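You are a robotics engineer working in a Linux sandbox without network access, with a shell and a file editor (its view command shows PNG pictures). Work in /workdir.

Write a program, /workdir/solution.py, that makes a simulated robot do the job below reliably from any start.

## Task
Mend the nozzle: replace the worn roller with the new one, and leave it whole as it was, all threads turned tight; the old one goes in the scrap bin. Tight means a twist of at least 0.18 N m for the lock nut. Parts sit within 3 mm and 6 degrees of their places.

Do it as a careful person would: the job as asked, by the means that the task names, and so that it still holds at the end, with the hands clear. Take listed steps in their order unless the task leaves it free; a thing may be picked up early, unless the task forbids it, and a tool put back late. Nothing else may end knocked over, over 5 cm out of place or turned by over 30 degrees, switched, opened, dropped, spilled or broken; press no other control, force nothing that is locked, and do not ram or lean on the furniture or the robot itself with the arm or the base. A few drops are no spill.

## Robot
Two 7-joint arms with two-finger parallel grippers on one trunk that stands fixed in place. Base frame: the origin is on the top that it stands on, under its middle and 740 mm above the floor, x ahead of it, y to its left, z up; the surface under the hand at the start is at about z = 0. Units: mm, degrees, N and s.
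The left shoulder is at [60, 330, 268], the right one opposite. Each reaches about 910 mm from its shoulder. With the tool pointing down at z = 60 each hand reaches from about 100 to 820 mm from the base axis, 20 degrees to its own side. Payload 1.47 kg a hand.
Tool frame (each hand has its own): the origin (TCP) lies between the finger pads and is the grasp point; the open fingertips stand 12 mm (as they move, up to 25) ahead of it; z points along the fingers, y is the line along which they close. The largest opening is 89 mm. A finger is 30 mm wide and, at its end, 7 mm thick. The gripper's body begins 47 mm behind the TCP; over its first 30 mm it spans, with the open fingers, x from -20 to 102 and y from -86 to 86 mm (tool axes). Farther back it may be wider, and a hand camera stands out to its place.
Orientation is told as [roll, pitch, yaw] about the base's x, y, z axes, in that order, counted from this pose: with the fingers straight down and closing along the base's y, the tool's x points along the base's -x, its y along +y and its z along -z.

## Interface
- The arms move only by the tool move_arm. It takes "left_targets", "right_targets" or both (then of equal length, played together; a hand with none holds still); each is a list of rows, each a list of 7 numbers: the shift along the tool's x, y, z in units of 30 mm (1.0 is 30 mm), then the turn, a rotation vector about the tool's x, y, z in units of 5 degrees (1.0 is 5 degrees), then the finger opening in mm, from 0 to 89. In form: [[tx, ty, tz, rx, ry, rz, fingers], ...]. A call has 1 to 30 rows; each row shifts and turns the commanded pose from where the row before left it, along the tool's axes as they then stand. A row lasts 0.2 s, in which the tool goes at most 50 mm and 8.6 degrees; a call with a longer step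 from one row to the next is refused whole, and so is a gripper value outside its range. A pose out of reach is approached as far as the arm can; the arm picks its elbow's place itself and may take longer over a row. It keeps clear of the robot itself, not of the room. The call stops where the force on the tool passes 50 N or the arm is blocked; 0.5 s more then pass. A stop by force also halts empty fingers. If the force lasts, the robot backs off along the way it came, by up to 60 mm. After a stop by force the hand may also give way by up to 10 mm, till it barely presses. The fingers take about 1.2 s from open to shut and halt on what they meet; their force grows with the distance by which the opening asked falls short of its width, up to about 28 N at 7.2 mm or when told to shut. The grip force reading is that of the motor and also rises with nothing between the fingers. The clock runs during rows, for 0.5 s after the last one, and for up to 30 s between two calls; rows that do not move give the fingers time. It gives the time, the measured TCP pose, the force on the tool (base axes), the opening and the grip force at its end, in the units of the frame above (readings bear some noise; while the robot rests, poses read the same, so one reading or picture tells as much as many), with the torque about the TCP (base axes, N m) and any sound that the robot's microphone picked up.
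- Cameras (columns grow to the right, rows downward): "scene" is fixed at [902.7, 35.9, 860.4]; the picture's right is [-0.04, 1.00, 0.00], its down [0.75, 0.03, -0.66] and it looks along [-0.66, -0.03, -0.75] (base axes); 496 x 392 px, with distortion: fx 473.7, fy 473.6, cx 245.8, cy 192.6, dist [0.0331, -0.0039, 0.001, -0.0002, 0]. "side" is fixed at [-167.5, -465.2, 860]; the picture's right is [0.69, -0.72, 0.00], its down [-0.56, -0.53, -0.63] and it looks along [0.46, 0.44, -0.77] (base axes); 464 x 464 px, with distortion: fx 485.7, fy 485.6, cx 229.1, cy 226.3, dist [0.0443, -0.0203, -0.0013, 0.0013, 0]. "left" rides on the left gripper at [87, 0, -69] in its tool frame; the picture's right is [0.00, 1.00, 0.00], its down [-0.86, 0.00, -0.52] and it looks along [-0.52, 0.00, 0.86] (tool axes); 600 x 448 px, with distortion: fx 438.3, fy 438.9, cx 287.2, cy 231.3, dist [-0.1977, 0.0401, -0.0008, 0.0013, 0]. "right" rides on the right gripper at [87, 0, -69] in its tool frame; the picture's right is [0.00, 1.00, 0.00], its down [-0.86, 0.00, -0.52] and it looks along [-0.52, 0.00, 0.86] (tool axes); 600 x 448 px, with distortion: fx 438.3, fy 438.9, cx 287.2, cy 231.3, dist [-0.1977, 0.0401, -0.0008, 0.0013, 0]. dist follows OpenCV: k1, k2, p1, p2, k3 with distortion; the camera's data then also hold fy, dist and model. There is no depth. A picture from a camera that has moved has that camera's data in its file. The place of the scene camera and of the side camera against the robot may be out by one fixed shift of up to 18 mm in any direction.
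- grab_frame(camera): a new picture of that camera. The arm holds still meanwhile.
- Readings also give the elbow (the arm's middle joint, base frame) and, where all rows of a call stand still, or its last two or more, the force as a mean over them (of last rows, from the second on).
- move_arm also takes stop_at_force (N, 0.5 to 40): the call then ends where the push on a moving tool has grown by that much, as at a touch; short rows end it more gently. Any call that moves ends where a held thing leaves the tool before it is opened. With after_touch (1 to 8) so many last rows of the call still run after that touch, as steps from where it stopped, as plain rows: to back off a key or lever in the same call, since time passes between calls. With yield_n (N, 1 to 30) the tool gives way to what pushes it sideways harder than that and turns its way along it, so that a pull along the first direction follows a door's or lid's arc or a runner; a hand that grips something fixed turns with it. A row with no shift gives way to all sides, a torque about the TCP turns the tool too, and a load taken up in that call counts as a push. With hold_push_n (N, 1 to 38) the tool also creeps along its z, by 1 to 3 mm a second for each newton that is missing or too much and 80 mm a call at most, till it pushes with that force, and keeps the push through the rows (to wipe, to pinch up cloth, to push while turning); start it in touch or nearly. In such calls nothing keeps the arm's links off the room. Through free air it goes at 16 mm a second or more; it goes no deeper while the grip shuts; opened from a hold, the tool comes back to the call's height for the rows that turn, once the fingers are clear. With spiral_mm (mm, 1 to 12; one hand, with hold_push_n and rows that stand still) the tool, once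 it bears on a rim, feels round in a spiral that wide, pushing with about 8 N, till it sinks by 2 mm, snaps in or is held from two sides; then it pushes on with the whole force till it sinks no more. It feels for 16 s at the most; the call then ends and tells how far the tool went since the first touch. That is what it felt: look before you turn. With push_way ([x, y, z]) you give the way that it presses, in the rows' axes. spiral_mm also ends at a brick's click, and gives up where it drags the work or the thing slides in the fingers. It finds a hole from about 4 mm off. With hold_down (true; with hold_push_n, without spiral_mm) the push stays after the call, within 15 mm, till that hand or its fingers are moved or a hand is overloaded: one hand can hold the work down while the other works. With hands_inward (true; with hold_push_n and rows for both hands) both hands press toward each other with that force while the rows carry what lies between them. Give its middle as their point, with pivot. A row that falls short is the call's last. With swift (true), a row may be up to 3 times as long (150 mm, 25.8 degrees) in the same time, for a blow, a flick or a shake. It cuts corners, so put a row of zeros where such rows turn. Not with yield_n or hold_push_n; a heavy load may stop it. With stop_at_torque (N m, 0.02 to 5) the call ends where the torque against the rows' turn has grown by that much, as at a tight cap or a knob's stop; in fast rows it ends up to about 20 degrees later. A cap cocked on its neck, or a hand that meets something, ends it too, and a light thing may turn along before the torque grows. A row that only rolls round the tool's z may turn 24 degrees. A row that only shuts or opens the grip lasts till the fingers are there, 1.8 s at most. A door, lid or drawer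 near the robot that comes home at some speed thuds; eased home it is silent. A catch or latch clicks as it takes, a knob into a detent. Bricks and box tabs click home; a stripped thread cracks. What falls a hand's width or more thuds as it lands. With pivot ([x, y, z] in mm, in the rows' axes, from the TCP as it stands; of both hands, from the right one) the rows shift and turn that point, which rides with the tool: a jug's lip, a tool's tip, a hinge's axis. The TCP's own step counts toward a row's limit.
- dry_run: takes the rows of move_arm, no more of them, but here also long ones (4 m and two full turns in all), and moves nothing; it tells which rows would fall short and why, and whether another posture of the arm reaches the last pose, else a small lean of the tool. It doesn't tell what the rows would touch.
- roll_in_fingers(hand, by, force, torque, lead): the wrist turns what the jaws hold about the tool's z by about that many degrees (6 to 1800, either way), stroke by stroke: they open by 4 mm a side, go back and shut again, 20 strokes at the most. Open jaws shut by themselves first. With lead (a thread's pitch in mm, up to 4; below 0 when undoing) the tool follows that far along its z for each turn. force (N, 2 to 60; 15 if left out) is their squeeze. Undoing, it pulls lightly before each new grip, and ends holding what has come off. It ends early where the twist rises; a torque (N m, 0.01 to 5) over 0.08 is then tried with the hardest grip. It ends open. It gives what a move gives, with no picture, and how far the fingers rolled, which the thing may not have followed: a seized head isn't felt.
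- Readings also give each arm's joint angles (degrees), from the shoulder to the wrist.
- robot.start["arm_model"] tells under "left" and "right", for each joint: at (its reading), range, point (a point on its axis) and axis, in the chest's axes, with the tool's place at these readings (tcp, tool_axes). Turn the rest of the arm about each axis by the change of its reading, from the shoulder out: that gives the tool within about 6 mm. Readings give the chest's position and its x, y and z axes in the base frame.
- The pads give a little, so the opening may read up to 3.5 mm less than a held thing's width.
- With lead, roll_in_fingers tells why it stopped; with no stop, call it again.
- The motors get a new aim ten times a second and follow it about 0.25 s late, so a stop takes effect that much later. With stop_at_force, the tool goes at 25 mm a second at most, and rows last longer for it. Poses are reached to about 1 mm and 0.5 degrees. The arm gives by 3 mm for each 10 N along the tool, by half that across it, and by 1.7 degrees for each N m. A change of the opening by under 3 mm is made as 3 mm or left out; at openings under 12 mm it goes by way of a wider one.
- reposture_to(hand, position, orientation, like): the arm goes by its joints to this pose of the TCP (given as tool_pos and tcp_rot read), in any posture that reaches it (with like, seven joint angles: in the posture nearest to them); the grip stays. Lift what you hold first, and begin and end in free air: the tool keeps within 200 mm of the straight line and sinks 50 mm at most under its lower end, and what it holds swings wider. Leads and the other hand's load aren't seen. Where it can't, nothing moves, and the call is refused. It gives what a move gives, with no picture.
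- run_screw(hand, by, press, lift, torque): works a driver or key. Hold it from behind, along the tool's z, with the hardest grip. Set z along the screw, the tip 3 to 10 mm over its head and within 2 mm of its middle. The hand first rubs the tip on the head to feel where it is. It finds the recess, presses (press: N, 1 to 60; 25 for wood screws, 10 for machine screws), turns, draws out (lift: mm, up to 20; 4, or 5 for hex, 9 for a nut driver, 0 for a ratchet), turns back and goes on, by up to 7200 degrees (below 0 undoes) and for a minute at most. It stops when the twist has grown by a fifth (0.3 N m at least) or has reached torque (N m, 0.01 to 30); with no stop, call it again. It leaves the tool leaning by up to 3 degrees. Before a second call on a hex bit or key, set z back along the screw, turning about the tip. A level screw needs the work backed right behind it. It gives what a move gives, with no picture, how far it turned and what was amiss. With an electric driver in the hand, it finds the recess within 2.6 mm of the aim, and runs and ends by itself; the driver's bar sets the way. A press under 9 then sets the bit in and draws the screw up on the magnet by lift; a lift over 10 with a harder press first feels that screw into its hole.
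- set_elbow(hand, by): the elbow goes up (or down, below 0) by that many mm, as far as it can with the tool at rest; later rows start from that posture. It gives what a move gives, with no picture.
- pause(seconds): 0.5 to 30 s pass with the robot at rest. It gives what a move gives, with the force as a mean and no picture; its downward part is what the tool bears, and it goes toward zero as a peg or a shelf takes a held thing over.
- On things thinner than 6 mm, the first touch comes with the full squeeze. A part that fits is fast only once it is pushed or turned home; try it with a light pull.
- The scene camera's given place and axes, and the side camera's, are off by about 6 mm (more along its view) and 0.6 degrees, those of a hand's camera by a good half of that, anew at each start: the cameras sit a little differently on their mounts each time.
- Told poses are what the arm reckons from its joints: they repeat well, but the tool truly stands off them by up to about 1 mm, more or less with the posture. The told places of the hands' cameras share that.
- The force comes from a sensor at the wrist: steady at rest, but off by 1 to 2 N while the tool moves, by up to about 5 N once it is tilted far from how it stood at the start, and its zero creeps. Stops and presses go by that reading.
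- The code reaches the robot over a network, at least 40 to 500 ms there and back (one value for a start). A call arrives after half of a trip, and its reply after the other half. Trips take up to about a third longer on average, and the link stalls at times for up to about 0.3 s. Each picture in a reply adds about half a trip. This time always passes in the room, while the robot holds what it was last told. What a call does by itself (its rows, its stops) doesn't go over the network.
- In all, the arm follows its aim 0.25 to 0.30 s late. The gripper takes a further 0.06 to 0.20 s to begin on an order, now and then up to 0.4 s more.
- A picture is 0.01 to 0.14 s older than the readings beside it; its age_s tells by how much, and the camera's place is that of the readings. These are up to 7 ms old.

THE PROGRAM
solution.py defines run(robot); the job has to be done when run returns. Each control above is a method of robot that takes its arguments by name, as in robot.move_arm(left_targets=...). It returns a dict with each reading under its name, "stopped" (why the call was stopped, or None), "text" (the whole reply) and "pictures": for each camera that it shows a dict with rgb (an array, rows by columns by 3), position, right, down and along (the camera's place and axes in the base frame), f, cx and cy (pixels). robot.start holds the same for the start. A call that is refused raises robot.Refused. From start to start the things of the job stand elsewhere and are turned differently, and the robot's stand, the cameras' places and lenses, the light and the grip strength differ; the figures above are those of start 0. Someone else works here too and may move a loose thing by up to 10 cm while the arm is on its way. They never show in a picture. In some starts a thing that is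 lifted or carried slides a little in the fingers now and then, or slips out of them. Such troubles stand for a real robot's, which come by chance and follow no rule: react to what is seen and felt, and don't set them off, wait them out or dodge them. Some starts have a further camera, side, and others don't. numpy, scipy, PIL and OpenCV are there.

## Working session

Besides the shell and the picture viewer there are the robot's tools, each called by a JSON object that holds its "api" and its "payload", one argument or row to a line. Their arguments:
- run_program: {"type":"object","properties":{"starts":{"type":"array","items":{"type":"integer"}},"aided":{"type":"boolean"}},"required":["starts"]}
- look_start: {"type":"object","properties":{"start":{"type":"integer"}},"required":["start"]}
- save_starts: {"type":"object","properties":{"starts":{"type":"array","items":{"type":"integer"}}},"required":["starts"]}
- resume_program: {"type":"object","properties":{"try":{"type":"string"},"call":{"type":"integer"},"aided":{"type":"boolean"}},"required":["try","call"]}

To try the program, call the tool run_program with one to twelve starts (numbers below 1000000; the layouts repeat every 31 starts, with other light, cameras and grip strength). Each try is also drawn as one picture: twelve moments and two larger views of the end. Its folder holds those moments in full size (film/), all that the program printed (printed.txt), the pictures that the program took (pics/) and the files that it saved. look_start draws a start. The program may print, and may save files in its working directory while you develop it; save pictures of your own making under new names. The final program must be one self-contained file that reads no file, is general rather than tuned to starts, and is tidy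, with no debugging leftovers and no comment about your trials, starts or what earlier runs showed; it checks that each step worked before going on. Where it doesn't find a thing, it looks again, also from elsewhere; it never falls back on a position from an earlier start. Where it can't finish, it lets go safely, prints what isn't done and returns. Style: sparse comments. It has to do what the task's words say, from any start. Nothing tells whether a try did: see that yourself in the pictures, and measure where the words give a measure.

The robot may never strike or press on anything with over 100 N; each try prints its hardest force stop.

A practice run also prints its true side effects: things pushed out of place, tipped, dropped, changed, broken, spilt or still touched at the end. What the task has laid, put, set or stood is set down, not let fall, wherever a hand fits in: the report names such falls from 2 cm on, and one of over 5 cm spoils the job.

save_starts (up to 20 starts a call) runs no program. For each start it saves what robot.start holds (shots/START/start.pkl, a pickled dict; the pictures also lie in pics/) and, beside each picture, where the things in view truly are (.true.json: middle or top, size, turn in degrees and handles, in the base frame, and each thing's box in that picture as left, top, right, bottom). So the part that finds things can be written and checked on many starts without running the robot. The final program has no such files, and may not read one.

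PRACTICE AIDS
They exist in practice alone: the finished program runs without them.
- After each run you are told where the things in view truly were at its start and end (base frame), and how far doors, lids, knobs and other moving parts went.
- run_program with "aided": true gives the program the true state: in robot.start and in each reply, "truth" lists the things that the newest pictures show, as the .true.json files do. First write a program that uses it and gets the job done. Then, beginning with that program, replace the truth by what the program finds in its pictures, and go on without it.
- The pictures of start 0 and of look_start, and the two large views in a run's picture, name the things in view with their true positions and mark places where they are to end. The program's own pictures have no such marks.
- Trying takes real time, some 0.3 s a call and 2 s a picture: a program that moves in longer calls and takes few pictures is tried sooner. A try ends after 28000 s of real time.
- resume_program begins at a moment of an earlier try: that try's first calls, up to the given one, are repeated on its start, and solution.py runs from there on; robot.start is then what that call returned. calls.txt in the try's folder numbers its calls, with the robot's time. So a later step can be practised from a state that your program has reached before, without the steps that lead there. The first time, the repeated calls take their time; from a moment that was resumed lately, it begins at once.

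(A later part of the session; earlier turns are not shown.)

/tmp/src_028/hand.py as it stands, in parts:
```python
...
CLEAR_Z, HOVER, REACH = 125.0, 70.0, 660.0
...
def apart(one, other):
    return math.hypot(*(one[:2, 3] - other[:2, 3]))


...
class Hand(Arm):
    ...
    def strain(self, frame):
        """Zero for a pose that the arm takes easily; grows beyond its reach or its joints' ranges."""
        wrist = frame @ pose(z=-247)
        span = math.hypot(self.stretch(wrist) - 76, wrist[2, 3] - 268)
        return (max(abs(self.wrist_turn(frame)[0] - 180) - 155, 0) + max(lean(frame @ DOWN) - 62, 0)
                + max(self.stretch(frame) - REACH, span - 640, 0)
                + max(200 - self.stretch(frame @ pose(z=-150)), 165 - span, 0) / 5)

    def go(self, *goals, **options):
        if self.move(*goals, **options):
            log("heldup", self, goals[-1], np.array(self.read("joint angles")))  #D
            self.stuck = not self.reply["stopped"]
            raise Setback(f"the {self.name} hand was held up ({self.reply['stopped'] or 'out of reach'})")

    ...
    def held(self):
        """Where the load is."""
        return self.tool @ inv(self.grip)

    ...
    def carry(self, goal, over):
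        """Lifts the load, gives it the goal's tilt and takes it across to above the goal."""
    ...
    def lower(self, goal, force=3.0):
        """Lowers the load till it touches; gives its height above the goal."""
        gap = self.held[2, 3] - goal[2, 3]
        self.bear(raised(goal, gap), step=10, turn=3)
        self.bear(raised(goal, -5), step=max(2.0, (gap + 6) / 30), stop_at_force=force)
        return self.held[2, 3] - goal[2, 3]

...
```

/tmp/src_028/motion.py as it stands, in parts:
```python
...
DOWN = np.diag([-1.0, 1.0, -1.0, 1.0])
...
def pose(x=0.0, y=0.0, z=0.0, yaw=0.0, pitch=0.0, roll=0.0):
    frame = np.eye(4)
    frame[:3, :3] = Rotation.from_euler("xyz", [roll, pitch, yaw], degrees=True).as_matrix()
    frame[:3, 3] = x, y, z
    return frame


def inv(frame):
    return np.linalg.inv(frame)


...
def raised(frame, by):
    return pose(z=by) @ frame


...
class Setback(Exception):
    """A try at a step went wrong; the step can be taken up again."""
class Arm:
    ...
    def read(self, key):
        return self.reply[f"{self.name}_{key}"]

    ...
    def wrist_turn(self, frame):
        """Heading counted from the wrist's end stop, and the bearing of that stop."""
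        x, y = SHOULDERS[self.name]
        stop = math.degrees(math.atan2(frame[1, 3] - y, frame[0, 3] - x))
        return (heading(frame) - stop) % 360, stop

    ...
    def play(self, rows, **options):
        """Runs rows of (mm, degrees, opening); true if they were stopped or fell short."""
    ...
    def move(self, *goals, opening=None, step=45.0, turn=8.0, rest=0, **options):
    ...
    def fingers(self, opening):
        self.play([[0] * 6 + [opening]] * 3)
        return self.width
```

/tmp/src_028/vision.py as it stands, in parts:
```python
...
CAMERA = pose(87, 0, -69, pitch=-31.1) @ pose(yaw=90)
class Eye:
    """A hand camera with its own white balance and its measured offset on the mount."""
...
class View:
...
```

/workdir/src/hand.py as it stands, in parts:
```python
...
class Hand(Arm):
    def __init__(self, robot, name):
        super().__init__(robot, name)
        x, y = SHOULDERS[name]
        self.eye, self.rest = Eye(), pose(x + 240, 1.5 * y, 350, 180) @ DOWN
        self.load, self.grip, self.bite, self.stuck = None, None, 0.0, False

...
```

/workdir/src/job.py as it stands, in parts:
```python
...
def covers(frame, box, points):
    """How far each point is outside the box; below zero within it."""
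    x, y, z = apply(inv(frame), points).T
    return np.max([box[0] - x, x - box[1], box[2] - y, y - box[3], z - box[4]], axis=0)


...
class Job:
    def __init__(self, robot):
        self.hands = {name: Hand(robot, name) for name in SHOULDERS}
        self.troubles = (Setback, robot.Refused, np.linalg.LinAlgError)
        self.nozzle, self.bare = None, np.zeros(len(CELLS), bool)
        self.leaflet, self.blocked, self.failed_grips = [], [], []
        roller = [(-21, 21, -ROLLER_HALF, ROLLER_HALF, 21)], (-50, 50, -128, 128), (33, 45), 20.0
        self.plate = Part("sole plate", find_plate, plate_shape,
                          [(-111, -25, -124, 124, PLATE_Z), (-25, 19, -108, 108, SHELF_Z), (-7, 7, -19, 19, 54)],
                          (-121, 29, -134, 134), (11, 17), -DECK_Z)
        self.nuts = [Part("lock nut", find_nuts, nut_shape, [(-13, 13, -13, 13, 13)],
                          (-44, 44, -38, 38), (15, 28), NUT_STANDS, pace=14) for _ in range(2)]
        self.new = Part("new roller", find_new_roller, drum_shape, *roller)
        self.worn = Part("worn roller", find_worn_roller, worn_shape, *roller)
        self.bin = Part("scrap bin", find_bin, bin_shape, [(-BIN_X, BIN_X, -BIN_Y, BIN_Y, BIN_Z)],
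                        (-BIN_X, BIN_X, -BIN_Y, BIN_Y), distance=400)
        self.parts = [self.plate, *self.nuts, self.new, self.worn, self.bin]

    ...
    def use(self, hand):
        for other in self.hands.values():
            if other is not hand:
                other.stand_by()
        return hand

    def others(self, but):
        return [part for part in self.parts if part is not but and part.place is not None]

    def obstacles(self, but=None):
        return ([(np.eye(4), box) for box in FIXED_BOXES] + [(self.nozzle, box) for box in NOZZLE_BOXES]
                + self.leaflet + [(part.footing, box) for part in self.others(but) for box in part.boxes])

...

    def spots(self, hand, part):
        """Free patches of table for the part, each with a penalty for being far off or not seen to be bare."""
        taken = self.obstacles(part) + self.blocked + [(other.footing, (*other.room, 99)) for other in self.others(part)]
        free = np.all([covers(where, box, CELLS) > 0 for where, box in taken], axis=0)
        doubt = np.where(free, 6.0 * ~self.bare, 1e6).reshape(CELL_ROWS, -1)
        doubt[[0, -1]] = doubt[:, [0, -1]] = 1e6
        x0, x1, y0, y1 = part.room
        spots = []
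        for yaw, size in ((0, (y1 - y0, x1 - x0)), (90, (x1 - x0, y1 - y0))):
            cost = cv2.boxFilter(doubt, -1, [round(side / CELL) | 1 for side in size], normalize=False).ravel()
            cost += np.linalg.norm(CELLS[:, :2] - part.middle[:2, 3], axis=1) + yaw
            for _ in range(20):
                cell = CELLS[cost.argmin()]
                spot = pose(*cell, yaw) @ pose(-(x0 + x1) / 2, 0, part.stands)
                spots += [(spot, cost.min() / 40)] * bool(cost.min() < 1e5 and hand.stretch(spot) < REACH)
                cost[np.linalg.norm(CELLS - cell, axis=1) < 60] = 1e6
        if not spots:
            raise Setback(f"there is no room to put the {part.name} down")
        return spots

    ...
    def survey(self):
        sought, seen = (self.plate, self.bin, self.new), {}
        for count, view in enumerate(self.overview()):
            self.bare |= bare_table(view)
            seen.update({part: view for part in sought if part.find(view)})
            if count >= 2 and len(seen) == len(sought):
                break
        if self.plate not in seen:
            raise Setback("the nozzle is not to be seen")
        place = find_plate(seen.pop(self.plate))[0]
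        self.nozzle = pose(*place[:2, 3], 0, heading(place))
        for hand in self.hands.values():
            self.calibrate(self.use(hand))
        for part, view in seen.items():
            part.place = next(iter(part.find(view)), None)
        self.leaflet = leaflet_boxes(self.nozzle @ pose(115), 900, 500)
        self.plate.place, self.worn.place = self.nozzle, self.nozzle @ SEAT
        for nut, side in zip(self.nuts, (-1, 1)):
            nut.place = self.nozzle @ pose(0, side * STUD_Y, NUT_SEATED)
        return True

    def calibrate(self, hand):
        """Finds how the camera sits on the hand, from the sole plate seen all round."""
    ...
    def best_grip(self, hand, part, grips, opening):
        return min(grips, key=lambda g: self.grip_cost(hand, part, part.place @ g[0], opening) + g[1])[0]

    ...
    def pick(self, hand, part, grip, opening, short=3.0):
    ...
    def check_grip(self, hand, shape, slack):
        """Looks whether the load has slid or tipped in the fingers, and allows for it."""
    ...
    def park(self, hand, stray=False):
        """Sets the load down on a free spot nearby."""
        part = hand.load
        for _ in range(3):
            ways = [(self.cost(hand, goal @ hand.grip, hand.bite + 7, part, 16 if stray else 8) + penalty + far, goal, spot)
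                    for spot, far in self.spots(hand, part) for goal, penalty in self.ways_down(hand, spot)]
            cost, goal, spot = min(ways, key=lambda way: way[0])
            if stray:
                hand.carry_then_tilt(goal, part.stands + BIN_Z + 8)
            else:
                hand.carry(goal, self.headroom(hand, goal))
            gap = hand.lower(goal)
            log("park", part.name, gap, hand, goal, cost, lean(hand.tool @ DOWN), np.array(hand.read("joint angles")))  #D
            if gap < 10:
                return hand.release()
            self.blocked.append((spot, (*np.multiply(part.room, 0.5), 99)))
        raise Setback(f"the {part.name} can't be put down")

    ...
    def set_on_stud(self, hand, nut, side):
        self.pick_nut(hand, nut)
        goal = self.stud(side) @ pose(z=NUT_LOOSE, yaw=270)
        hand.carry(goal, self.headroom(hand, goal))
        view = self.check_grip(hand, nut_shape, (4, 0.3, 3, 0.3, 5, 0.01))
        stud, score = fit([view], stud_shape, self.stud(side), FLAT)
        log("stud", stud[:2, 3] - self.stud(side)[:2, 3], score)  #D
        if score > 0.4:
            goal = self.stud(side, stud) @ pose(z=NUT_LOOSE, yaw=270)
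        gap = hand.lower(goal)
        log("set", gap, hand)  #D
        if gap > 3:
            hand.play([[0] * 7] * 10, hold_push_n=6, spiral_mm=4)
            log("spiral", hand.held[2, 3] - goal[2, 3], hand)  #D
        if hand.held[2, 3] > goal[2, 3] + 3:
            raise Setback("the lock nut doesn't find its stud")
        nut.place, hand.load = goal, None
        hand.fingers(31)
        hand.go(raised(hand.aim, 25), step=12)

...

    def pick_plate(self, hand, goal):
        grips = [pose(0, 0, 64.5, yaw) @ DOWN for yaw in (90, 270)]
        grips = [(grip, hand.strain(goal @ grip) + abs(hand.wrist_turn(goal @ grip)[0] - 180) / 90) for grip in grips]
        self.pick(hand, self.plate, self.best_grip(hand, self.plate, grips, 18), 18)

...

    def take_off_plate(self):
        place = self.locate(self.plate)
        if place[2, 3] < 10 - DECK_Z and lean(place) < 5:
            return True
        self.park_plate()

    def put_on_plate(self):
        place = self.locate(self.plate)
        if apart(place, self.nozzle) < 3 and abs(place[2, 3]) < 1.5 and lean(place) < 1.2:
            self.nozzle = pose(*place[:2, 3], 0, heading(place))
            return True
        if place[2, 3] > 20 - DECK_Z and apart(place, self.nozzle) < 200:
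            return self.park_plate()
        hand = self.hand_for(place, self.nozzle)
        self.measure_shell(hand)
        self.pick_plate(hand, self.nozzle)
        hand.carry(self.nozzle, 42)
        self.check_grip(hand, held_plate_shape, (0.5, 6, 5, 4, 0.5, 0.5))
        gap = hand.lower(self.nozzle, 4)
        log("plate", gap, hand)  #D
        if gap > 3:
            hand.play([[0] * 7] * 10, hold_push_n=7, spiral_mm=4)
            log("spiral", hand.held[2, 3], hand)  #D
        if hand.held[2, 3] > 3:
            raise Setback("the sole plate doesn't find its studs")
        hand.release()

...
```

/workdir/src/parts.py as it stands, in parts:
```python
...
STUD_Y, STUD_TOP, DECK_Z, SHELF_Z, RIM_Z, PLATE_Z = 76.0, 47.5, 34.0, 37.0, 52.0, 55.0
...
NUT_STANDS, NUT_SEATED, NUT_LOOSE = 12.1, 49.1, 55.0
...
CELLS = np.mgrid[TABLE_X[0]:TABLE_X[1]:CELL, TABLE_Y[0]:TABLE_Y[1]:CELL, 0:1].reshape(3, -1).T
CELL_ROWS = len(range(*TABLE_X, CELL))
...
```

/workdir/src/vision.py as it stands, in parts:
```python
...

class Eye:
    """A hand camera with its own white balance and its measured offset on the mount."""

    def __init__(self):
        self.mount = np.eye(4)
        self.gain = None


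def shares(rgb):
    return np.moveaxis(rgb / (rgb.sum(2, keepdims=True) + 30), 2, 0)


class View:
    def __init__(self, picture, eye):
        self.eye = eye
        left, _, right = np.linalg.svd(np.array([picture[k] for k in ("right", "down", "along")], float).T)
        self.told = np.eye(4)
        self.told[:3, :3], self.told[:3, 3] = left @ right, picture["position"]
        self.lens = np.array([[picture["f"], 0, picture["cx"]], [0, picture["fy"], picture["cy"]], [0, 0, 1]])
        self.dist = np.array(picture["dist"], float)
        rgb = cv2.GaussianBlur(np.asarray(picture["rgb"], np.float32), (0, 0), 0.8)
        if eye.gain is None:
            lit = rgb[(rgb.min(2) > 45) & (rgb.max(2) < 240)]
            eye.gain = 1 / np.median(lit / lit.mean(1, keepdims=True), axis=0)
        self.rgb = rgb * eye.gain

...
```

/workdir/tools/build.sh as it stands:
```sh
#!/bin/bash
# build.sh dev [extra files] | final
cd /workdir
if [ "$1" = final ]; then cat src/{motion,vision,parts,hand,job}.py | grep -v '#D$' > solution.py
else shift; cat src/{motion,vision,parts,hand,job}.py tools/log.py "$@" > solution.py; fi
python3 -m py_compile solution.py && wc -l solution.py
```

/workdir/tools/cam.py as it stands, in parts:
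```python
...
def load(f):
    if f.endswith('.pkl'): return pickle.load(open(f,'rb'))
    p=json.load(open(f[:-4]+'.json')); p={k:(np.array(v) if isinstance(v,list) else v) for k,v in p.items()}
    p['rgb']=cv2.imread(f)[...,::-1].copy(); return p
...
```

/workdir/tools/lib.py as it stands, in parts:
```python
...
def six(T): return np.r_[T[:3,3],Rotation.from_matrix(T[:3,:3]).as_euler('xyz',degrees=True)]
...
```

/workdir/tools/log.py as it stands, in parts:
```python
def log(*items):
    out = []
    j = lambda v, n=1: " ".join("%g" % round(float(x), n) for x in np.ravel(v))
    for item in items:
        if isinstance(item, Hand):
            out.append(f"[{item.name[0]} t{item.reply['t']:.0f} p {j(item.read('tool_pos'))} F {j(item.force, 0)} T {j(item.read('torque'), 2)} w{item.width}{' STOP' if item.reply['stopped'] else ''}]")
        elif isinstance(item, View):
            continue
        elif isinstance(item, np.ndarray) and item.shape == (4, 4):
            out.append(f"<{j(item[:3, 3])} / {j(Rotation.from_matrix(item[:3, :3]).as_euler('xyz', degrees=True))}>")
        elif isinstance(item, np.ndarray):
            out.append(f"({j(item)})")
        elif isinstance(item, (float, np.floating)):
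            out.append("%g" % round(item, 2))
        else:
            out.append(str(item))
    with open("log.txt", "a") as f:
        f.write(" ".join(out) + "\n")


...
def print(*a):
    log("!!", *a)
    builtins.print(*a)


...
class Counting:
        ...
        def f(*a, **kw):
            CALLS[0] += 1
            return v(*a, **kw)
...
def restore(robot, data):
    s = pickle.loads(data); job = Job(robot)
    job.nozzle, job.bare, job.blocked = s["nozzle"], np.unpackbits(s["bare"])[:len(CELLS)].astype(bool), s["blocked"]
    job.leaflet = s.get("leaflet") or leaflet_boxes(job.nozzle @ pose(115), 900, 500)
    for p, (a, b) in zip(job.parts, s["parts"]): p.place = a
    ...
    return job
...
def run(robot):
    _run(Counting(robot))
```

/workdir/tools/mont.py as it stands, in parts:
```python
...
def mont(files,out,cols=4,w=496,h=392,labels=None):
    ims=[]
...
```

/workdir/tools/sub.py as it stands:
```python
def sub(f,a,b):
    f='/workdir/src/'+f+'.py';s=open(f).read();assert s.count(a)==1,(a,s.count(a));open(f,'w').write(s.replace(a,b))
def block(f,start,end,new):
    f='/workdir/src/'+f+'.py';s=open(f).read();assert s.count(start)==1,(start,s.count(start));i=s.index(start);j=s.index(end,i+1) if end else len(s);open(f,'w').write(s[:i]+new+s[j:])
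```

```bash
cd /workdir; cat runs/029_start15/pics/286_left.json; echo; sed -n 284,288p runs/029_start15/calls.txt; grep -n "grab_frame" tools/*.py | head; grep -rn "view.tool\|CAMERA" src/*.py | cut -c1-150; cat > /tmp/t2.py <<'EOF'
exec(open('/workdir/tools/lib.py').read())
for s in range(31):
    st=pickle.load(open(f'shots/{s}/start.pkl','rb'))
    o=str(s)
    for h in ('left','right'):
        r,p,y=st[h+'_tcp_rot']; tool=pose(*st[h+'_tool_pos'],y,p,r)@DOWN
        v=View(st['pictures'][h],Eye())
        o+=f" {six(inv(tool)@v.tool)[:3].round(1)}"
    print(o,end='; ')
EOF
python3 /tmp/t2.py
```

```text
284 605.0 s move_arm
285 607.1 s move_arm
286 607.3 s grab_frame
287 608.4 s move_arm
288 612.0 s move_arm
tools/base.py:60:        r=s.r.grab_frame(camera=s.n)
tools/base.py:68:    r=robot.grab_frame(camera='scene')
tools/dbg.py:10:    r=a.robot.grab_frame(camera=a.name);pic=dict(r['pictures'][a.name]);pic['truth']=r.get('truth');pic['w']=a.width
tools/dbg.py:17:    T=robot.grab_frame(camera=cam)['truth']
tools/drops.py:7:        try: T = robot.grab_frame(camera=cam)["truth"]
tools/shelf.py:7:        T = robot.grab_frame(camera=cam)["truth"]
src/hand.py:21:    return pose(*(target[:3, 3] - (frame @ CAMERA @ pose(z=distance))[:3, 3])) @ frame
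src/job.py:149:            hidden = self.gap(apply(frame @ CAMERA, np.outer(np.arange(-90, -10, 5), [0, 0, 1]))
src/job.py:150:                              + part.middle[:3, 3] - (frame @ CAMERA)[:3, 3], part)
src/job.py:158:            if (all(lean(inv(frame @ CAMERA) @ other @ CAMERA) > 21 for other in chosen)
src/job.py:310:        expected = view.tool @ inv(hand.grip)
src/job.py:312:            guess = view.tool @ pose(z=18, pitch=tip) @ pose(z=-18) @ inv(hand.grip)
src/job.py:318:                    hand.grip = inv(place) @ view.tool
src/vision.py:6:CAMERA = pose(87, 0, -69, pitch=-31.1) @ pose(yaw=90)
src/vision.py:42:        return self.told @ inv(CAMERA)
0 [-0.3 -0.2  0. ] [-0.8  0.2 -0.4]; 1 [-0.1 -0.4  0.1] [-0.3 -0.2 -0.4]; 2 [-0.6  0.3  0.1] [-0.   0.1 -0.4]; 3 [-1.1  0.2 -0.2] [-0.7  0.4 -0.5]; 4 [-0.1  0.2  0.1] [-0.1 -0.1 -0.6]; 5 [-0.4 -0.3 -0.1] [-0.9 -0.2 -0.6]; 6 [-0.5  0.2  0. ] [-0.3  0.7 -0.2]; 7 [-0.6  0.6 -0.2] [-0.1  0.4 -0.5]; 8 [-0.5 -0.2  0. ] [-0.9 -0.4 -0.1]; 9 [-0.2  0.  -0.1] [-0.1 -0.3 -0.3]; 10 [-0.4 -0.2 -0.2] [-0.4 -0.6 -0.5]; 11 [-0.1 -0.1 -0. ] [ 0.1 -0.3 -0.2]; 12 [-0.   0.1  0.2] [ 0.  -0.2  0. ]; 13 [-0.2 -0.  -0.1] [-0.2 -0.6 -0.1]; 14 [ 0.1 -0.5  0.1] [-0.3 -0.6 -0.4]; 15 [-1.7 -0.2  2.9] [-0.1 -0.2 -0.3]; 16 [-0.8 -0.1 -0. ] [-0.7 -0.2 -0.2]; 17 [-0.6 -0.1  0. ] [-0.5  0.3 -0.4]; 18 [-0.   0.1 -0. ] [-0.2 -0.  -0. ]; 19 [-0.4 -0.2 -0.2] [-0.1  0.2 -0.2]; 20 [-0.3  0.5  0.2] [-0.2  0.3 -0.1]; 21 [-0.6 -0.1 -0.3] [-0.3  0.3  0.1]; 22 [-0.2 -0.2  0.1] [-0.4 -0.3 -0.2]; 23 [-0.6 -0.1 -0.1] [ 0.3 -0.1 -0. ]; 24 [-0.2  0.3 -0.2] [-0.   0.1 -0.5]; 25 [-0.5  0.1 -0.1] [-0.4  0.1 -0.3]; 26 [-0.5 -0.2 -0.1] [-0.4  0.2 -0.1]; 27 [0.  0.1 0.1] [-0.  -0.3 -0. ]; 28 [-0.5  0.1 -0.4] [-0.5  0.3 -0.1]; 29 [-0.6  0.1 -0.3] [-0.4  0.6 -0.3]; 30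 [-0.1  0.3 -0. ] [1.3 0.1 0.7]; cat: runs/029_start15/pics/286_left.json: No such file or directory
```

```bash
cd /workdir; sed -n 56,73p tools/base.py; grep -l "grab" runs/00*/printed.txt | head; grep -rh "dict_keys\|keys" runs/00[1-5]*/printed.txt | cut -c1-600 | head -5; ls runs/029_start20/pics | head -20
```

```text
        cam=np.array(target,float)-al*dist
        s.go(cam-R@np.array([87,0,-69.]),R)
        return s.snap(name)
    def snap(s,name):
        r=s.r.grab_frame(camera=s.n)
        pic=r['pictures'][s.n]
        if name:
            pic=dict(pic);pic['tcp']=s.last[s.n+'_tool_pos'];pic['rot']=s.last[s.n+'_tcp_rot'];pic['truth']=r.get('truth')
            pickle.dump(pic,open(name+'.pkl','wb'));cv2.imwrite(name+'.png',pic['rgb'][...,::-1])
        return pic

def truth(robot,names=None):
    r=robot.grab_frame(camera='scene')
    T=r['truth']
    T=T['things'] if isinstance(T,dict) else T
    for t in T:
        if 'centre' in t and (names is None or t['name'] in names): print('    truth',t['name'],t['centre'],t['yaw'],t['tilt'],t['foot_top_z'])
    return T
dict_keys(['stopped', 'text', 't', 'left_tool_pos', 'left_tcp_rot', 'left_ft_force', 'left_torque', 'left_grip_width', 'left_grasp_force', 'left_joint angles', 'left_elbow', 'right_tool_pos', 'right_tcp_rot', 'right_ft_force', 'right_torque', 'right_grip_width', 'right_grasp_force', 'right_joint angles', 'right_elbow', "right joints allow a turn about the tool's z of", 'chest position', 'chest axes', 'truth', 'pictures'])
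dict_keys(['stopped', 'text', 'taken', 'truth', 'pictures']) taken
000_left.json
000_left.png
000_right.json
000_right.png
000_scene.json
000_scene.png
000_side.json
000_side.png
007_right.json
007_right.png
012_left.json
012_left.png
014_left.json
014_left.png
017_left.json
017_left.png
019_left.json
019_left.png
022_left.json
022_left.png
```

```bash
cd /workdir; cat > /tmp/t3.py <<'EOF'
exec(open('/workdir/tools/lib.py').read())
exec(open('/workdir/tools/log.py').read().replace('"log.txt"','"/tmp/log.txt"'))
class R:
    class Refused(Exception): pass
def load(run,k):
    s=int(run.split('start')[1])%31
    r=R(); r.start=pickle.load(open(f'shots/{s}/start.pkl','rb'))
    return restore(r,open(f'{run}/state_{k}.pkl','rb').read())
def plan(job,extra=()):
    im=np.full((CELL_ROWS,len(CELLS)//CELL_ROWS,3),60,np.uint8); flat=im.reshape(-1,3)
    flat[job.bare]=200
    for o in job.others(None): flat[covers(o.footing,(*o.room,99),CELLS)<0]//=np.array([1,2,2],np.uint8)
    for w,b in job.obstacles(): flat[covers(w,b,CELLS)<0]=(0,0,200)
    for w,b in extra: flat[covers(w,b,CELLS)<0]=(0,200,0)
    return cv2.resize(im[::-1,::-1],None,fx=4,fy=4,interpolation=cv2.INTER_NEAREST)
EOF
cat > /tmp/t4.py <<'EOF'
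exec(open('/tmp/t3.py').read())
job=load('runs/029_start20',181)
a=plan(job); f=sorted(glob.glob('runs/029_start20/film/*'))[-1]
b=cv2.imread('runs/029_start20/pics/000_scene.png')
cv2.imwrite('view/a.png',np.hstack([a,cv2.resize(b,(506,400))]))
EOF
python3 /tmp/t4.py
```

```text
(no output)
```

View /workdir/view/a.png

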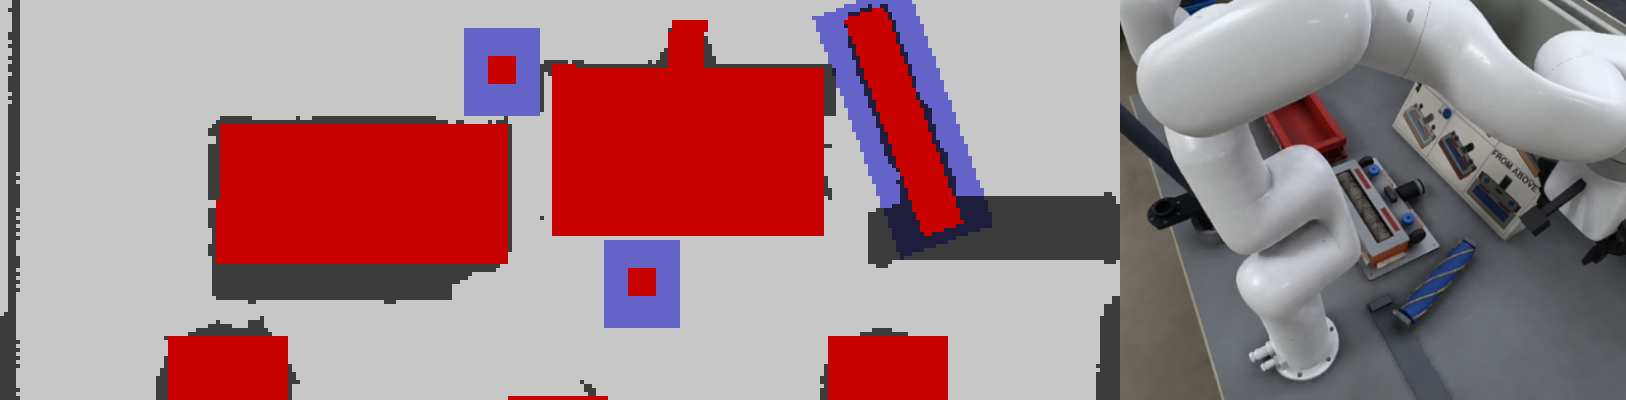

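```bash
cd /workdir; for r in runs/029_* runs/026_*; do python3 - $r <<'EOF'
import sys,re
import numpy as np
r=sys.argv[1];L=open(r+'/log.txt').read().split('\n')
P=lambda l:np.array([float(x) for x in l.split(' p ')[1].split()[:3]])
o=''
for i,l in enumerate(L):
    if l.startswith('plate ') and not o:
        sh=[x for x in L[:i] if x.startswith('shell')][-1]
        s=np.array([float(x) for x in sh.split('<')[1].split()[:2]])
        o=f"{l.split()[2][1]} g{l.split()[1]} aim-shell {(P(l)[:2]-s).round(1)}"
        if L[i+1].startswith('spiral'): o+=f" moved {(P(L[i+1])-P(l))[:2].round(1)} {L[i+1].split()[1]}"
        lo=[x for x in L[i:] if x.startswith('loc sole')][0]
        o+=f" final-shell {(np.array([float(x) for x in lo.split('<')[1].split()[:2]])-s).round(1)}"
print(r[5:],o)
EOF
done
```

```text
029_start11 r g18.06 aim-shell [-0.2  0.6] moved [ 2.2 -0.2] 0.16 final-shell [0.7 0.6]
029_start12 l g18.09 aim-shell [ 0.3 -0.6] moved [ 1.5 -0.4] -0.11 final-shell [ 0.1 -0.6]
029_start14 l g17.92 aim-shell [-0.1 -1.6] moved [2.2 2. ] -0.54 final-shell [ 0.9 -0.5]
029_start15 l g21.59 aim-shell [0.5 1. ] moved [ 1.1 -1.3] 3.63 final-shell [-164.4    0.9]
029_start16 l g17.88 aim-shell [ 0.1 -0.5] moved [1.5 0. ] -0.63 final-shell [ 0.6 -0.1]
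029_start18 r g16.94 aim-shell [0.2 0. ] moved [-0.7 -0.4] -0.76 final-shell [-0.4 -0.3]
029_start19 r g17.74 aim-shell [0.  0.9] moved [1.7 0. ] -0.23 final-shell [0.4 2.1]
029_start20 
029_start3 r g0.52 aim-shell [0.6 0.6] final-shell [0.4 0.3]
029_start4 l g-0.25 aim-shell [-0.1  0.4] final-shell [-1.5  0.8]
029_start8 r g-0.68 aim-shell [0.5 1.5] final-shell [-0.3  0.5]
029_start9 l g18.17 aim-shell [1.2 1. ] moved [1.  0.6] -0.73 final-shell [0.5 1.8]
026_start1 l g17.53 aim-shell [ 0.2 -1.1] moved [2.2 1.2] -0.47 final-shell [0.8 0.4]
026_start10 r g-0.62 aim-shell [ 0.7 -0.8] final-shell [-0.2 -0.3]
026_start13 r g18.27 aim-shell [0.1 0.1] moved [ 2.3 -0.3] 0.47 final-shell [2.3 0. ]
026_start17 l g18.25 aim-shell [-0.1 -1. ] moved [ 1.  -0.4] 0.24 final-shell [-0.2 -1.2]
026_start2 r g0.25 aim-shell [-0.1  0.4] final-shell [-1.   0.4]
026_start27 l g17.47 aim-shell [0.3 0.4] moved [2.2 0. ] -0.59 final-shell [1.4 1.3]
026_start3 r g-0.26 aim-shell [0.5 0.5] final-shell [-0.2 -0.6]
026_start4 l g-0.05 aim-shell [0.5 0.7] final-shell [0.5 0.5]
026_start5 l g-1.17 aim-shell [ 0.3 -0.2] final-shell [-0.1  0.4]
026_start6 r g18 aim-shell [0.5 0.1] moved [1.2 0.3] 0.2 final-shell [0.6 0.5]
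026_start8 l g17.51 aim-shell [-0.7 -0.7] moved [2.4 0.3] -0.48 final-shell [1.5 0.4]
026_start9 l g18.4 aim-shell [0.3 0. ] moved [ 1.2 -0.9] 0.49 final-shell [-0.2 -0.7]
```

```bash
cd /workdir; cat > /tmp/e.py <<'EOF'
exec(open('tools/sub.py').read())
block('vision','class Eye:','def shares','''class Eye:
    """A hand camera: its told place on the tool, its measured offset from that, and its white balance."""

    def __init__(self, told=CAMERA):
        self.told, self.mount, self.gain = told, np.eye(4), None


def camera_frame(picture):
    left, _, right = np.linalg.svd(np.array([picture[k] for k in ("right", "down", "along")], float).T)
    frame = pose(*picture["position"])
    frame[:3, :3] = left @ right
    return frame


''')
block('vision','        self.eye = eye\n','        self.lens =','''        self.eye, self.told = eye, camera_frame(picture)
''')
sub('vision','return self.told @ inv(CAMERA)','return self.told @ inv(self.eye.told)')
sub('hand','''        self.eye, self.rest = Eye(), pose(x + 240, 1.5 * y, 350, 180) @ DOWN
''','''        self.eye = Eye(inv(self.tool) @ camera_frame(robot.start["pictures"][name]))
        self.rest = pose(x + 240, 1.5 * y, 350, 180) @ DOWN
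''')
block('job','    def spots(self','        doubt[[0, -1]]','''    def spots(self, part):
        """Free patches of table, each with a penalty for being far off, not seen to be bare or needed otherwise."""
        def cells(boxes):
            return np.any([covers(where, box, CELLS) <= 0 for where, box in boxes], axis=0)

        needed = [(other.footing, (*other.room, 99)) for other in self.others(part)] + self.reserved
        doubt = (6.0 * ~self.bare + 12 * cells(needed) + 1e6 * cells(self.obstacles(part) + self.blocked)).reshape(CELL_ROWS, -1)
''')
sub('job','bool(cost.min() < 1e5 and hand.stretch(spot) < REACH)','bool(cost.min() < 1e6)')
sub('job','cost[np.linalg.norm(CELLS - cell, axis=1) < 60] = 1e6','cost[np.linalg.norm(CELLS - cell, axis=1) < 60] = 1e7')
sub('job','self.leaflet, self.blocked, self.failed_grips = [], [], []','self.leaflet, self.blocked, self.reserved, self.failed_grips = [], [], [], []')
sub('job','for spot, far in self.spots(hand, part) for goal','for spot, far in self.spots(part) for goal')
sub('job','''            nut.place = self.nozzle @ pose(0, side * STUD_Y, NUT_SEATED)
        return True
''','''            nut.place = self.nozzle @ pose(0, side * STUD_Y, NUT_SEATED)
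        self.reserved = [(self.plate_berth()[1], (*self.plate.room, 99))]
        return True
''')
block('job','    def pick_plate(self','    def take_off_plate','''    def plate_berth(self):
        """The hand and the spot that suit the sole plate best."""
        def cost(hand, spot, far):
            stretch = max(hand.stretch(spot), hand.stretch(self.plate.place))
            return far + stretch / 40 + max(stretch - REACH, 0)

        ways = [(hand, *spot) for spot in self.spots(self.plate) for hand in self.hands.values()]
        return min(ways, key=lambda way: cost(*way))[:2]

    def pick_plate(self, hand, goal):
        opening = 18 if apart(self.plate.place, self.nozzle) < 20 else 23
        grips = [pose(0, 0, 64.5, yaw) @ DOWN for yaw in (90, 270)]
        grips = [(grip, hand.strain(goal @ grip) + abs(hand.wrist_turn(goal @ grip)[0] - 180) / 90) for grip in grips]
        self.pick(hand, self.plate, self.best_grip(hand, self.plate, grips, opening), opening)

    def park_plate(self):
        self.reserved = []
        hand, spot = self.plate_berth()
        self.pick_plate(self.use(hand), spot)
        self.park(hand)

''')
block('job','        hand.carry(self.nozzle, 42)','            raise Setback("the sole plate doesn','''        goal = self.nozzle @ pose(x=1.2)  # so that its step passes the rim
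        hand.carry(goal, 42)
        self.check_grip(hand, held_plate_shape, (0.5, 6, 5, 4, 0.5, 0.5))
        gap = hand.lower(goal, 4)
        log("plate", gap, hand)  #D
        if gap > 4:
            hand.play([[0] * 7] * 10, hold_push_n=7, spiral_mm=4)
            log("spiral", hand.held[2, 3], hand)  #D
        if hand.held[2, 3] > 6:
''')
sub('job','''        hand.fingers(31)
        hand.go(raised(hand.aim, 25), step=12)''','''        hand.fingers(31)
        hand.move(raised(hand.aim, 25), step=12)''')
EOF
python3 /tmp/e.py; cat > /tmp/t4.py <<'EOF'
exec(open('/tmp/t3.py').read())
ims=[]
for run in sorted(glob.glob('runs/029_*')):
    k=min(int(f.split('_')[-1][:-4]) for f in glob.glob(run+'/state_*.pkl'))
    job=load(run,k)
    hand,spot=job.plate_berth(); job.reserved=[(spot,(*job.plate.room,99))]; ex=[]
    for nut in job.nuts:
        s=min(job.spots(nut),key=lambda s:s[1])[0]; nut.place=s
    job.reserved=[]
    h2,spot=job.plate_berth(); ex.append((spot,(*job.plate.room,99)))
    job.plate.place=spot
    s,c=min(job.spots(job.new),key=lambda s:s[1]); 
    im=plan(job,[(s,(-5,5,-115,115,99))])
    cv2.putText(im,f'{run[9:]} {h2.name} {h2.stretch(spot):.0f} {h2.stretch(job.nozzle):.0f} c{c:.0f}',(20,30),0,1,(255,0,0),2); ims.append(im)
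mont(ims,'view/a.png',3,560,200,labels=['']*12)
EOF
python3 /tmp/t4.py
```

```text
(no output)
```

View /workdir/view/a.png

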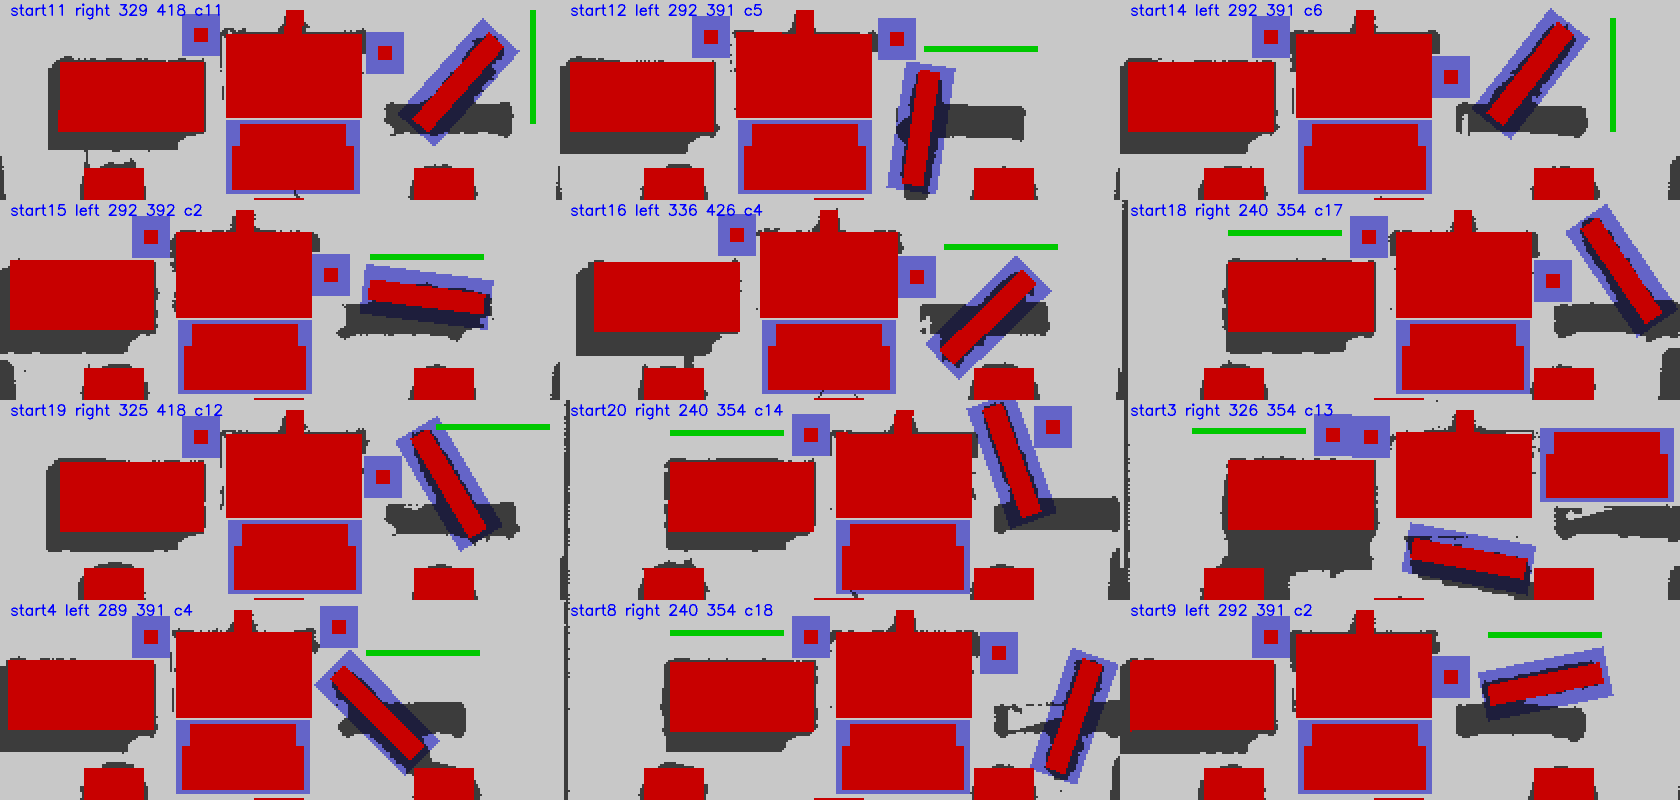

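```bash
cd /workdir; tools/build.sh dev tools/shelf.py
```

```text
1553 solution.py
```

{"api": "run_program", "payload": {
  "starts": [5,27,13,15,0,8],
  "aided": true
}}

```text
start 5: the program ran to its end; ended at 798 s after 376 calls; force stops 0; side effects: none; picture: runs/030_start5/film.png
truly, at the start (base frame, mm): new roller middle [154.0, -172.0, 23.0], turned -36.0 degrees; sole plate middle [306.0, 70.0, 45.0], turned -90.0 degrees; lock nut middle [352.0, 146.0, 46.0], turned -90.0 degrees; lock nut middle [352.0, -6.0, 46.0], turned -90.0 degrees; worn roller middle [284.0, 70.0, 36.0], turned -90.0 degrees; scrap bin top [265.0, 395.0, 8.0], turned -90.0 degrees; scrap bin middle [265.0, 395.0, 35.0], turned -90.0 degrees; leaflet middle [567.0, 79.0, 133.0], turned -93.0 degrees; turbo nozzle middle [339.0, 70.0, 31.0], turned -90.0 degrees
truly, at the end (base frame, mm): new roller middle [154.0, -172.0, 23.0], turned -36.0 degrees; sole plate middle [307.0, 71.0, 45.0], turned -90.0 degrees; lock nut middle [459.0, 127.0, 10.0], turned -175.0 degrees; lock nut middle [353.0, -5.0, 46.0], turned -90.0 degrees; worn roller middle [285.0, 71.0, 36.0], turned -90.0 degrees; scrap bin top [265.0, 395.0, 8.0], turned -90.0 degrees; scrap bin middle [265.0, 395.0, 35.0], turned -90.0 degrees
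Setback: the lock nut has moved.
Setback: the lock nut has moved.
Setback: the lock nut has moved.

start 27: the program ran to its end; ended at 1017 s after 481 calls; force stops 0; side effects: none; picture: runs/030_start27/film.png
truly, at the start (base frame, mm): new roller middle [159.0, -163.0, 23.0], turned -33.0 degrees; sole plate middle [306.0, 170.0, 45.0], turned -90.0 degrees; lock nut middle [352.0, 246.0, 46.0], turned -90.0 degrees; lock nut middle [352.0, 94.0, 46.0], turned -90.0 degrees; worn roller middle [284.0, 170.0, 36.0], turned -90.0 degrees; scrap bin top [265.0, 495.0, 8.0], turned -90.0 degrees; leaflet middle [620.0, 129.0, 133.0], turned -89.0 degrees; scrap bin middle [265.0, 495.0, 35.0], turned -90.0 degrees; turbo nozzle middle [339.0, 170.0, 31.0], turned -90.0 degrees
truly, at the end (base frame, mm): new roller middle [159.0, -163.0, 23.0], turned -33.0 degrees; sole plate middle [308.0, 169.0, 45.0], turned -90.0 degrees; lock nut middle [342.0, 256.0, 50.0], turned 6.0 degrees; lock nut middle [342.0, 135.0, 46.0], turned 85.0 degrees; worn roller middle [285.0, 169.0, 36.0], turned -90.0 degrees; scrap bin top [265.0, 495.0, 8.0], turned -90.0 degrees; scrap bin middle [265.0, 495.0, 35.0], turned -90.0 degrees
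Setback: the fingers missed the lock nut.
Setback: the lock nut has moved.
Setback: the fingers can't get at the lock nut.
Setback: the fingers can't get at the lock nut.
Setback: the fingers missed the lock nut.
Setback: the fingers can't get at the lock nut.
Setback: the right hand was held up (out of reach).
Setback: the fingers missed the lock nut.
LOST
Setback: the fingers can't get at the lock nut.
Setback: the fingers can't get at the lock nut.
Setback: the fingers can't get at the lock nut.
Setback: the fingers can't get at the lock nut.
Setback: the lock nut slipped out of the fingers.
Setback: the fingers can't get at the lock nut.
Setback: the fingers can't get at the lock nut.
Setback: the fingers can't get at the lock nut.
LOST

start 13: the program ran to its end; ended at 1321 s after 560 calls; force stops 0; side effects: none; picture: runs/030_start13/film.png
truly, at the start (base frame, mm): new roller middle [350.0, -388.0, 21.0], turned -72.0 degrees; sole plate middle [306.0, -30.0, 45.0], turned -90.0 degrees; lock nut middle [352.0, 46.0, 46.0], turned -90.0 degrees; lock nut middle [352.0, -106.0, 46.0], turned -90.0 degrees; worn roller middle [284.0, -30.0, 36.0], turned -90.0 degrees; scrap bin top [265.0, 295.0, 8.0], turned -90.0 degrees; leaflet middle [594.0, 54.0, 133.0], turned -79.0 degrees; turbo nozzle middle [338.0, -30.0, 31.0], turned -90.0 degrees; scrap bin middle [265.0, 295.0, 35.0], turned -90.0 degrees
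truly, at the end (base frame, mm): new roller middle [350.0, -388.0, 21.0], turned -72.0 degrees; sole plate middle [306.0, -31.0, 45.0], turned -90.0 degrees; lock nut middle [355.0, 8.0, 50.0], turned -86.0 degrees; lock nut middle [352.0, -107.0, 46.0], turned -90.0 degrees; worn roller middle [284.0, -31.0, 36.0], turned -90.0 degrees; scrap bin top [265.0, 295.0, 8.0], turned -90.0 degrees; scrap bin middle [265.0, 295.0, 35.0], turned -90.0 degrees
Setback: the lock nut slipped out of the fingers.
Setback: the lock nut has moved.
Setback: the lock nut has moved.
Setback: the lock nut has moved.
Setback: the lock nut slipped out of the fingers.
Setback: the fingers missed the lock nut.

start 15: the program ran to its end; ended at 967 s after 430 calls; force stops 1, the hardest at 50 N; side effects: none; picture: runs/030_start15/film.png
truly, at the start (base frame, mm): new roller middle [266.0, -304.0, 20.0], turned 85.0 degrees; sole plate middle [306.0, 70.0, 45.0], turned -90.0 degrees; lock nut middle [352.0, 146.0, 46.0], turned -90.0 degrees; lock nut middle [352.0, -6.0, 46.0], turned -90.0 degrees; worn roller middle [284.0, 70.0, 36.0], turned -90.0 degrees; scrap bin top [265.0, 395.0, 8.0], turned -90.0 degrees; turbo nozzle middle [339.0, 70.0, 31.0], turned -90.0 degrees; leaflet middle [571.0, 87.0, 133.0], turned -92.0 degrees; scrap bin middle [265.0, 395.0, 35.0], turned -90.0 degrees
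truly, at the end (base frame, mm): new roller middle [266.0, -304.0, 20.0], turned 85.0 degrees; sole plate middle [306.0, 69.0, 45.0], turned -90.0 degrees; lock nut middle [338.0, 84.0, 57.0], turned 32.0 degrees; lock nut middle [352.0, -7.0, 46.0], turned -90.0 degrees; worn roller middle [285.0, 68.0, 36.0], turned -90.0 degrees; scrap bin top [265.0, 395.0, 8.0], turned -90.0 degrees; scrap bin middle [265.0, 395.0, 35.0], turned -90.0 degrees
Setback: the fingers missed the lock nut.
Setback: the lock nut has moved.
Setback: the fingers missed the lock nut.
Setback: the fingers missed the lock nut.
Setback: the fingers missed the lock nut.

start 0: the program ran to its end; ended at 1142 s after 537 calls; force stops 0; side effects: none; picture: runs/030_start0/film.png
truly, at the start (base frame, mm): new roller middle [277.0, -348.0, 23.0], turned 124.0 degrees; sole plate middle [306.0, 20.0, 45.0], turned -90.0 degrees; lock nut middle [352.0, 96.0, 46.0], turned -90.0 degrees; lock nut middle [352.0, -56.0, 46.0], turned -90.0 degrees; worn roller middle [284.0, 20.0, 36.0], turned -90.0 degrees; scrap bin top [265.0, 345.0, 8.0], turned -90.0 degrees; turbo nozzle middle [339.0, 20.0, 31.0], turned -90.0 degrees; scrap bin middle [265.0, 345.0, 35.0], turned -90.0 degrees; leaflet middle [581.0, 81.0, 133.0], turned -100.0 degrees
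truly, at the end (base frame, mm): new roller middle [277.0, -348.0, 23.0], turned 124.0 degrees; sole plate middle [306.0, 20.0, 45.0], turned -90.0 degrees; lock nut middle [395.0, 195.0, 10.0], turned -90.0 degrees; lock nut middle [353.0, -56.0, 46.0], turned -90.0 degrees; worn roller middle [285.0, 20.0, 36.0], turned -90.0 degrees; scrap bin top [265.0, 345.0, 8.0], turned -90.0 degrees; scrap bin middle [265.0, 345.0, 35.0], turned -90.0 degrees
Setback: the lock nut slipped out of the fingers.
Setback: the lock nut slipped out of the fingers.
Setback: the lock nut has moved.
Setback: the lock nut has moved.
Setback: the lock nut has moved.
Setback: the lock nut slipped out of the fingers.
Setback: the lock nut has moved.
Setback: the lock nut has moved.
Setback: the lock nut has moved.
LOST

start 8: the program ran to its end; ended at 1033 s after 541 calls; force stops 1, the hardest at 50 N; side effects: none; picture: runs/030_start8/film.png
truly, at the start (base frame, mm): new roller middle [226.0, -470.0, 24.0], turned 162.0 degrees; sole plate middle [306.0, -130.0, 45.0], turned -90.0 degrees; lock nut middle [352.0, -54.0, 46.0], turned -90.0 degrees; lock nut middle [352.0, -206.0, 46.0], turned -90.0 degrees; worn roller middle [284.0, -130.0, 36.0], turned -90.0 degrees; leaflet middle [603.0, -71.0, 133.0], turned -97.0 degrees; turbo nozzle middle [339.0, -130.0, 31.0], turned -90.0 degrees; scrap bin middle [265.0, 195.0, 35.0], turned -90.0 degrees
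truly, at the end (base frame, mm): new roller middle [226.0, -470.0, 24.0], turned 162.0 degrees; sole plate middle [306.0, -130.0, 45.0], turned -90.0 degrees; lock nut middle [341.0, -98.0, 46.0], turned -7.0 degrees; lock nut middle [364.0, -220.0, 48.0], turned -3.0 degrees; worn roller middle [285.0, -131.0, 36.0], turned -90.0 degrees; scrap bin middle [265.0, 195.0, 35.0], turned -90.0 degrees
Setback: the fingers can't get at the lock nut.
Setback: the fingers can't get at the lock nut.
Setback: the fingers can't get at the lock nut.
Setback: the fingers can't get at the lock nut.
Setback: the fingers can't get at the lock nut.
Setback: the fingers missed the lock nut.
Setback: the fingers missed the lock nut.
Setback: the fingers can't get at the lock nut.
LOST
Setback: the fingers can't get at the lock nut.
Setback: the fingers can't get at the lock nut.
Setback: the fingers missed the lock nut.
Setback: the lock nut has moved.
Setback: the fingers missed the lock nut.
Setback: the fingers missed the lock nut.
Setback: the lock nut slipped out of the fingers.
Setback: the fingers missed the lock nut.
Setback: the fingers missed the lock nut.
Setback: the fingers missed the lock nut.
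LOST
```

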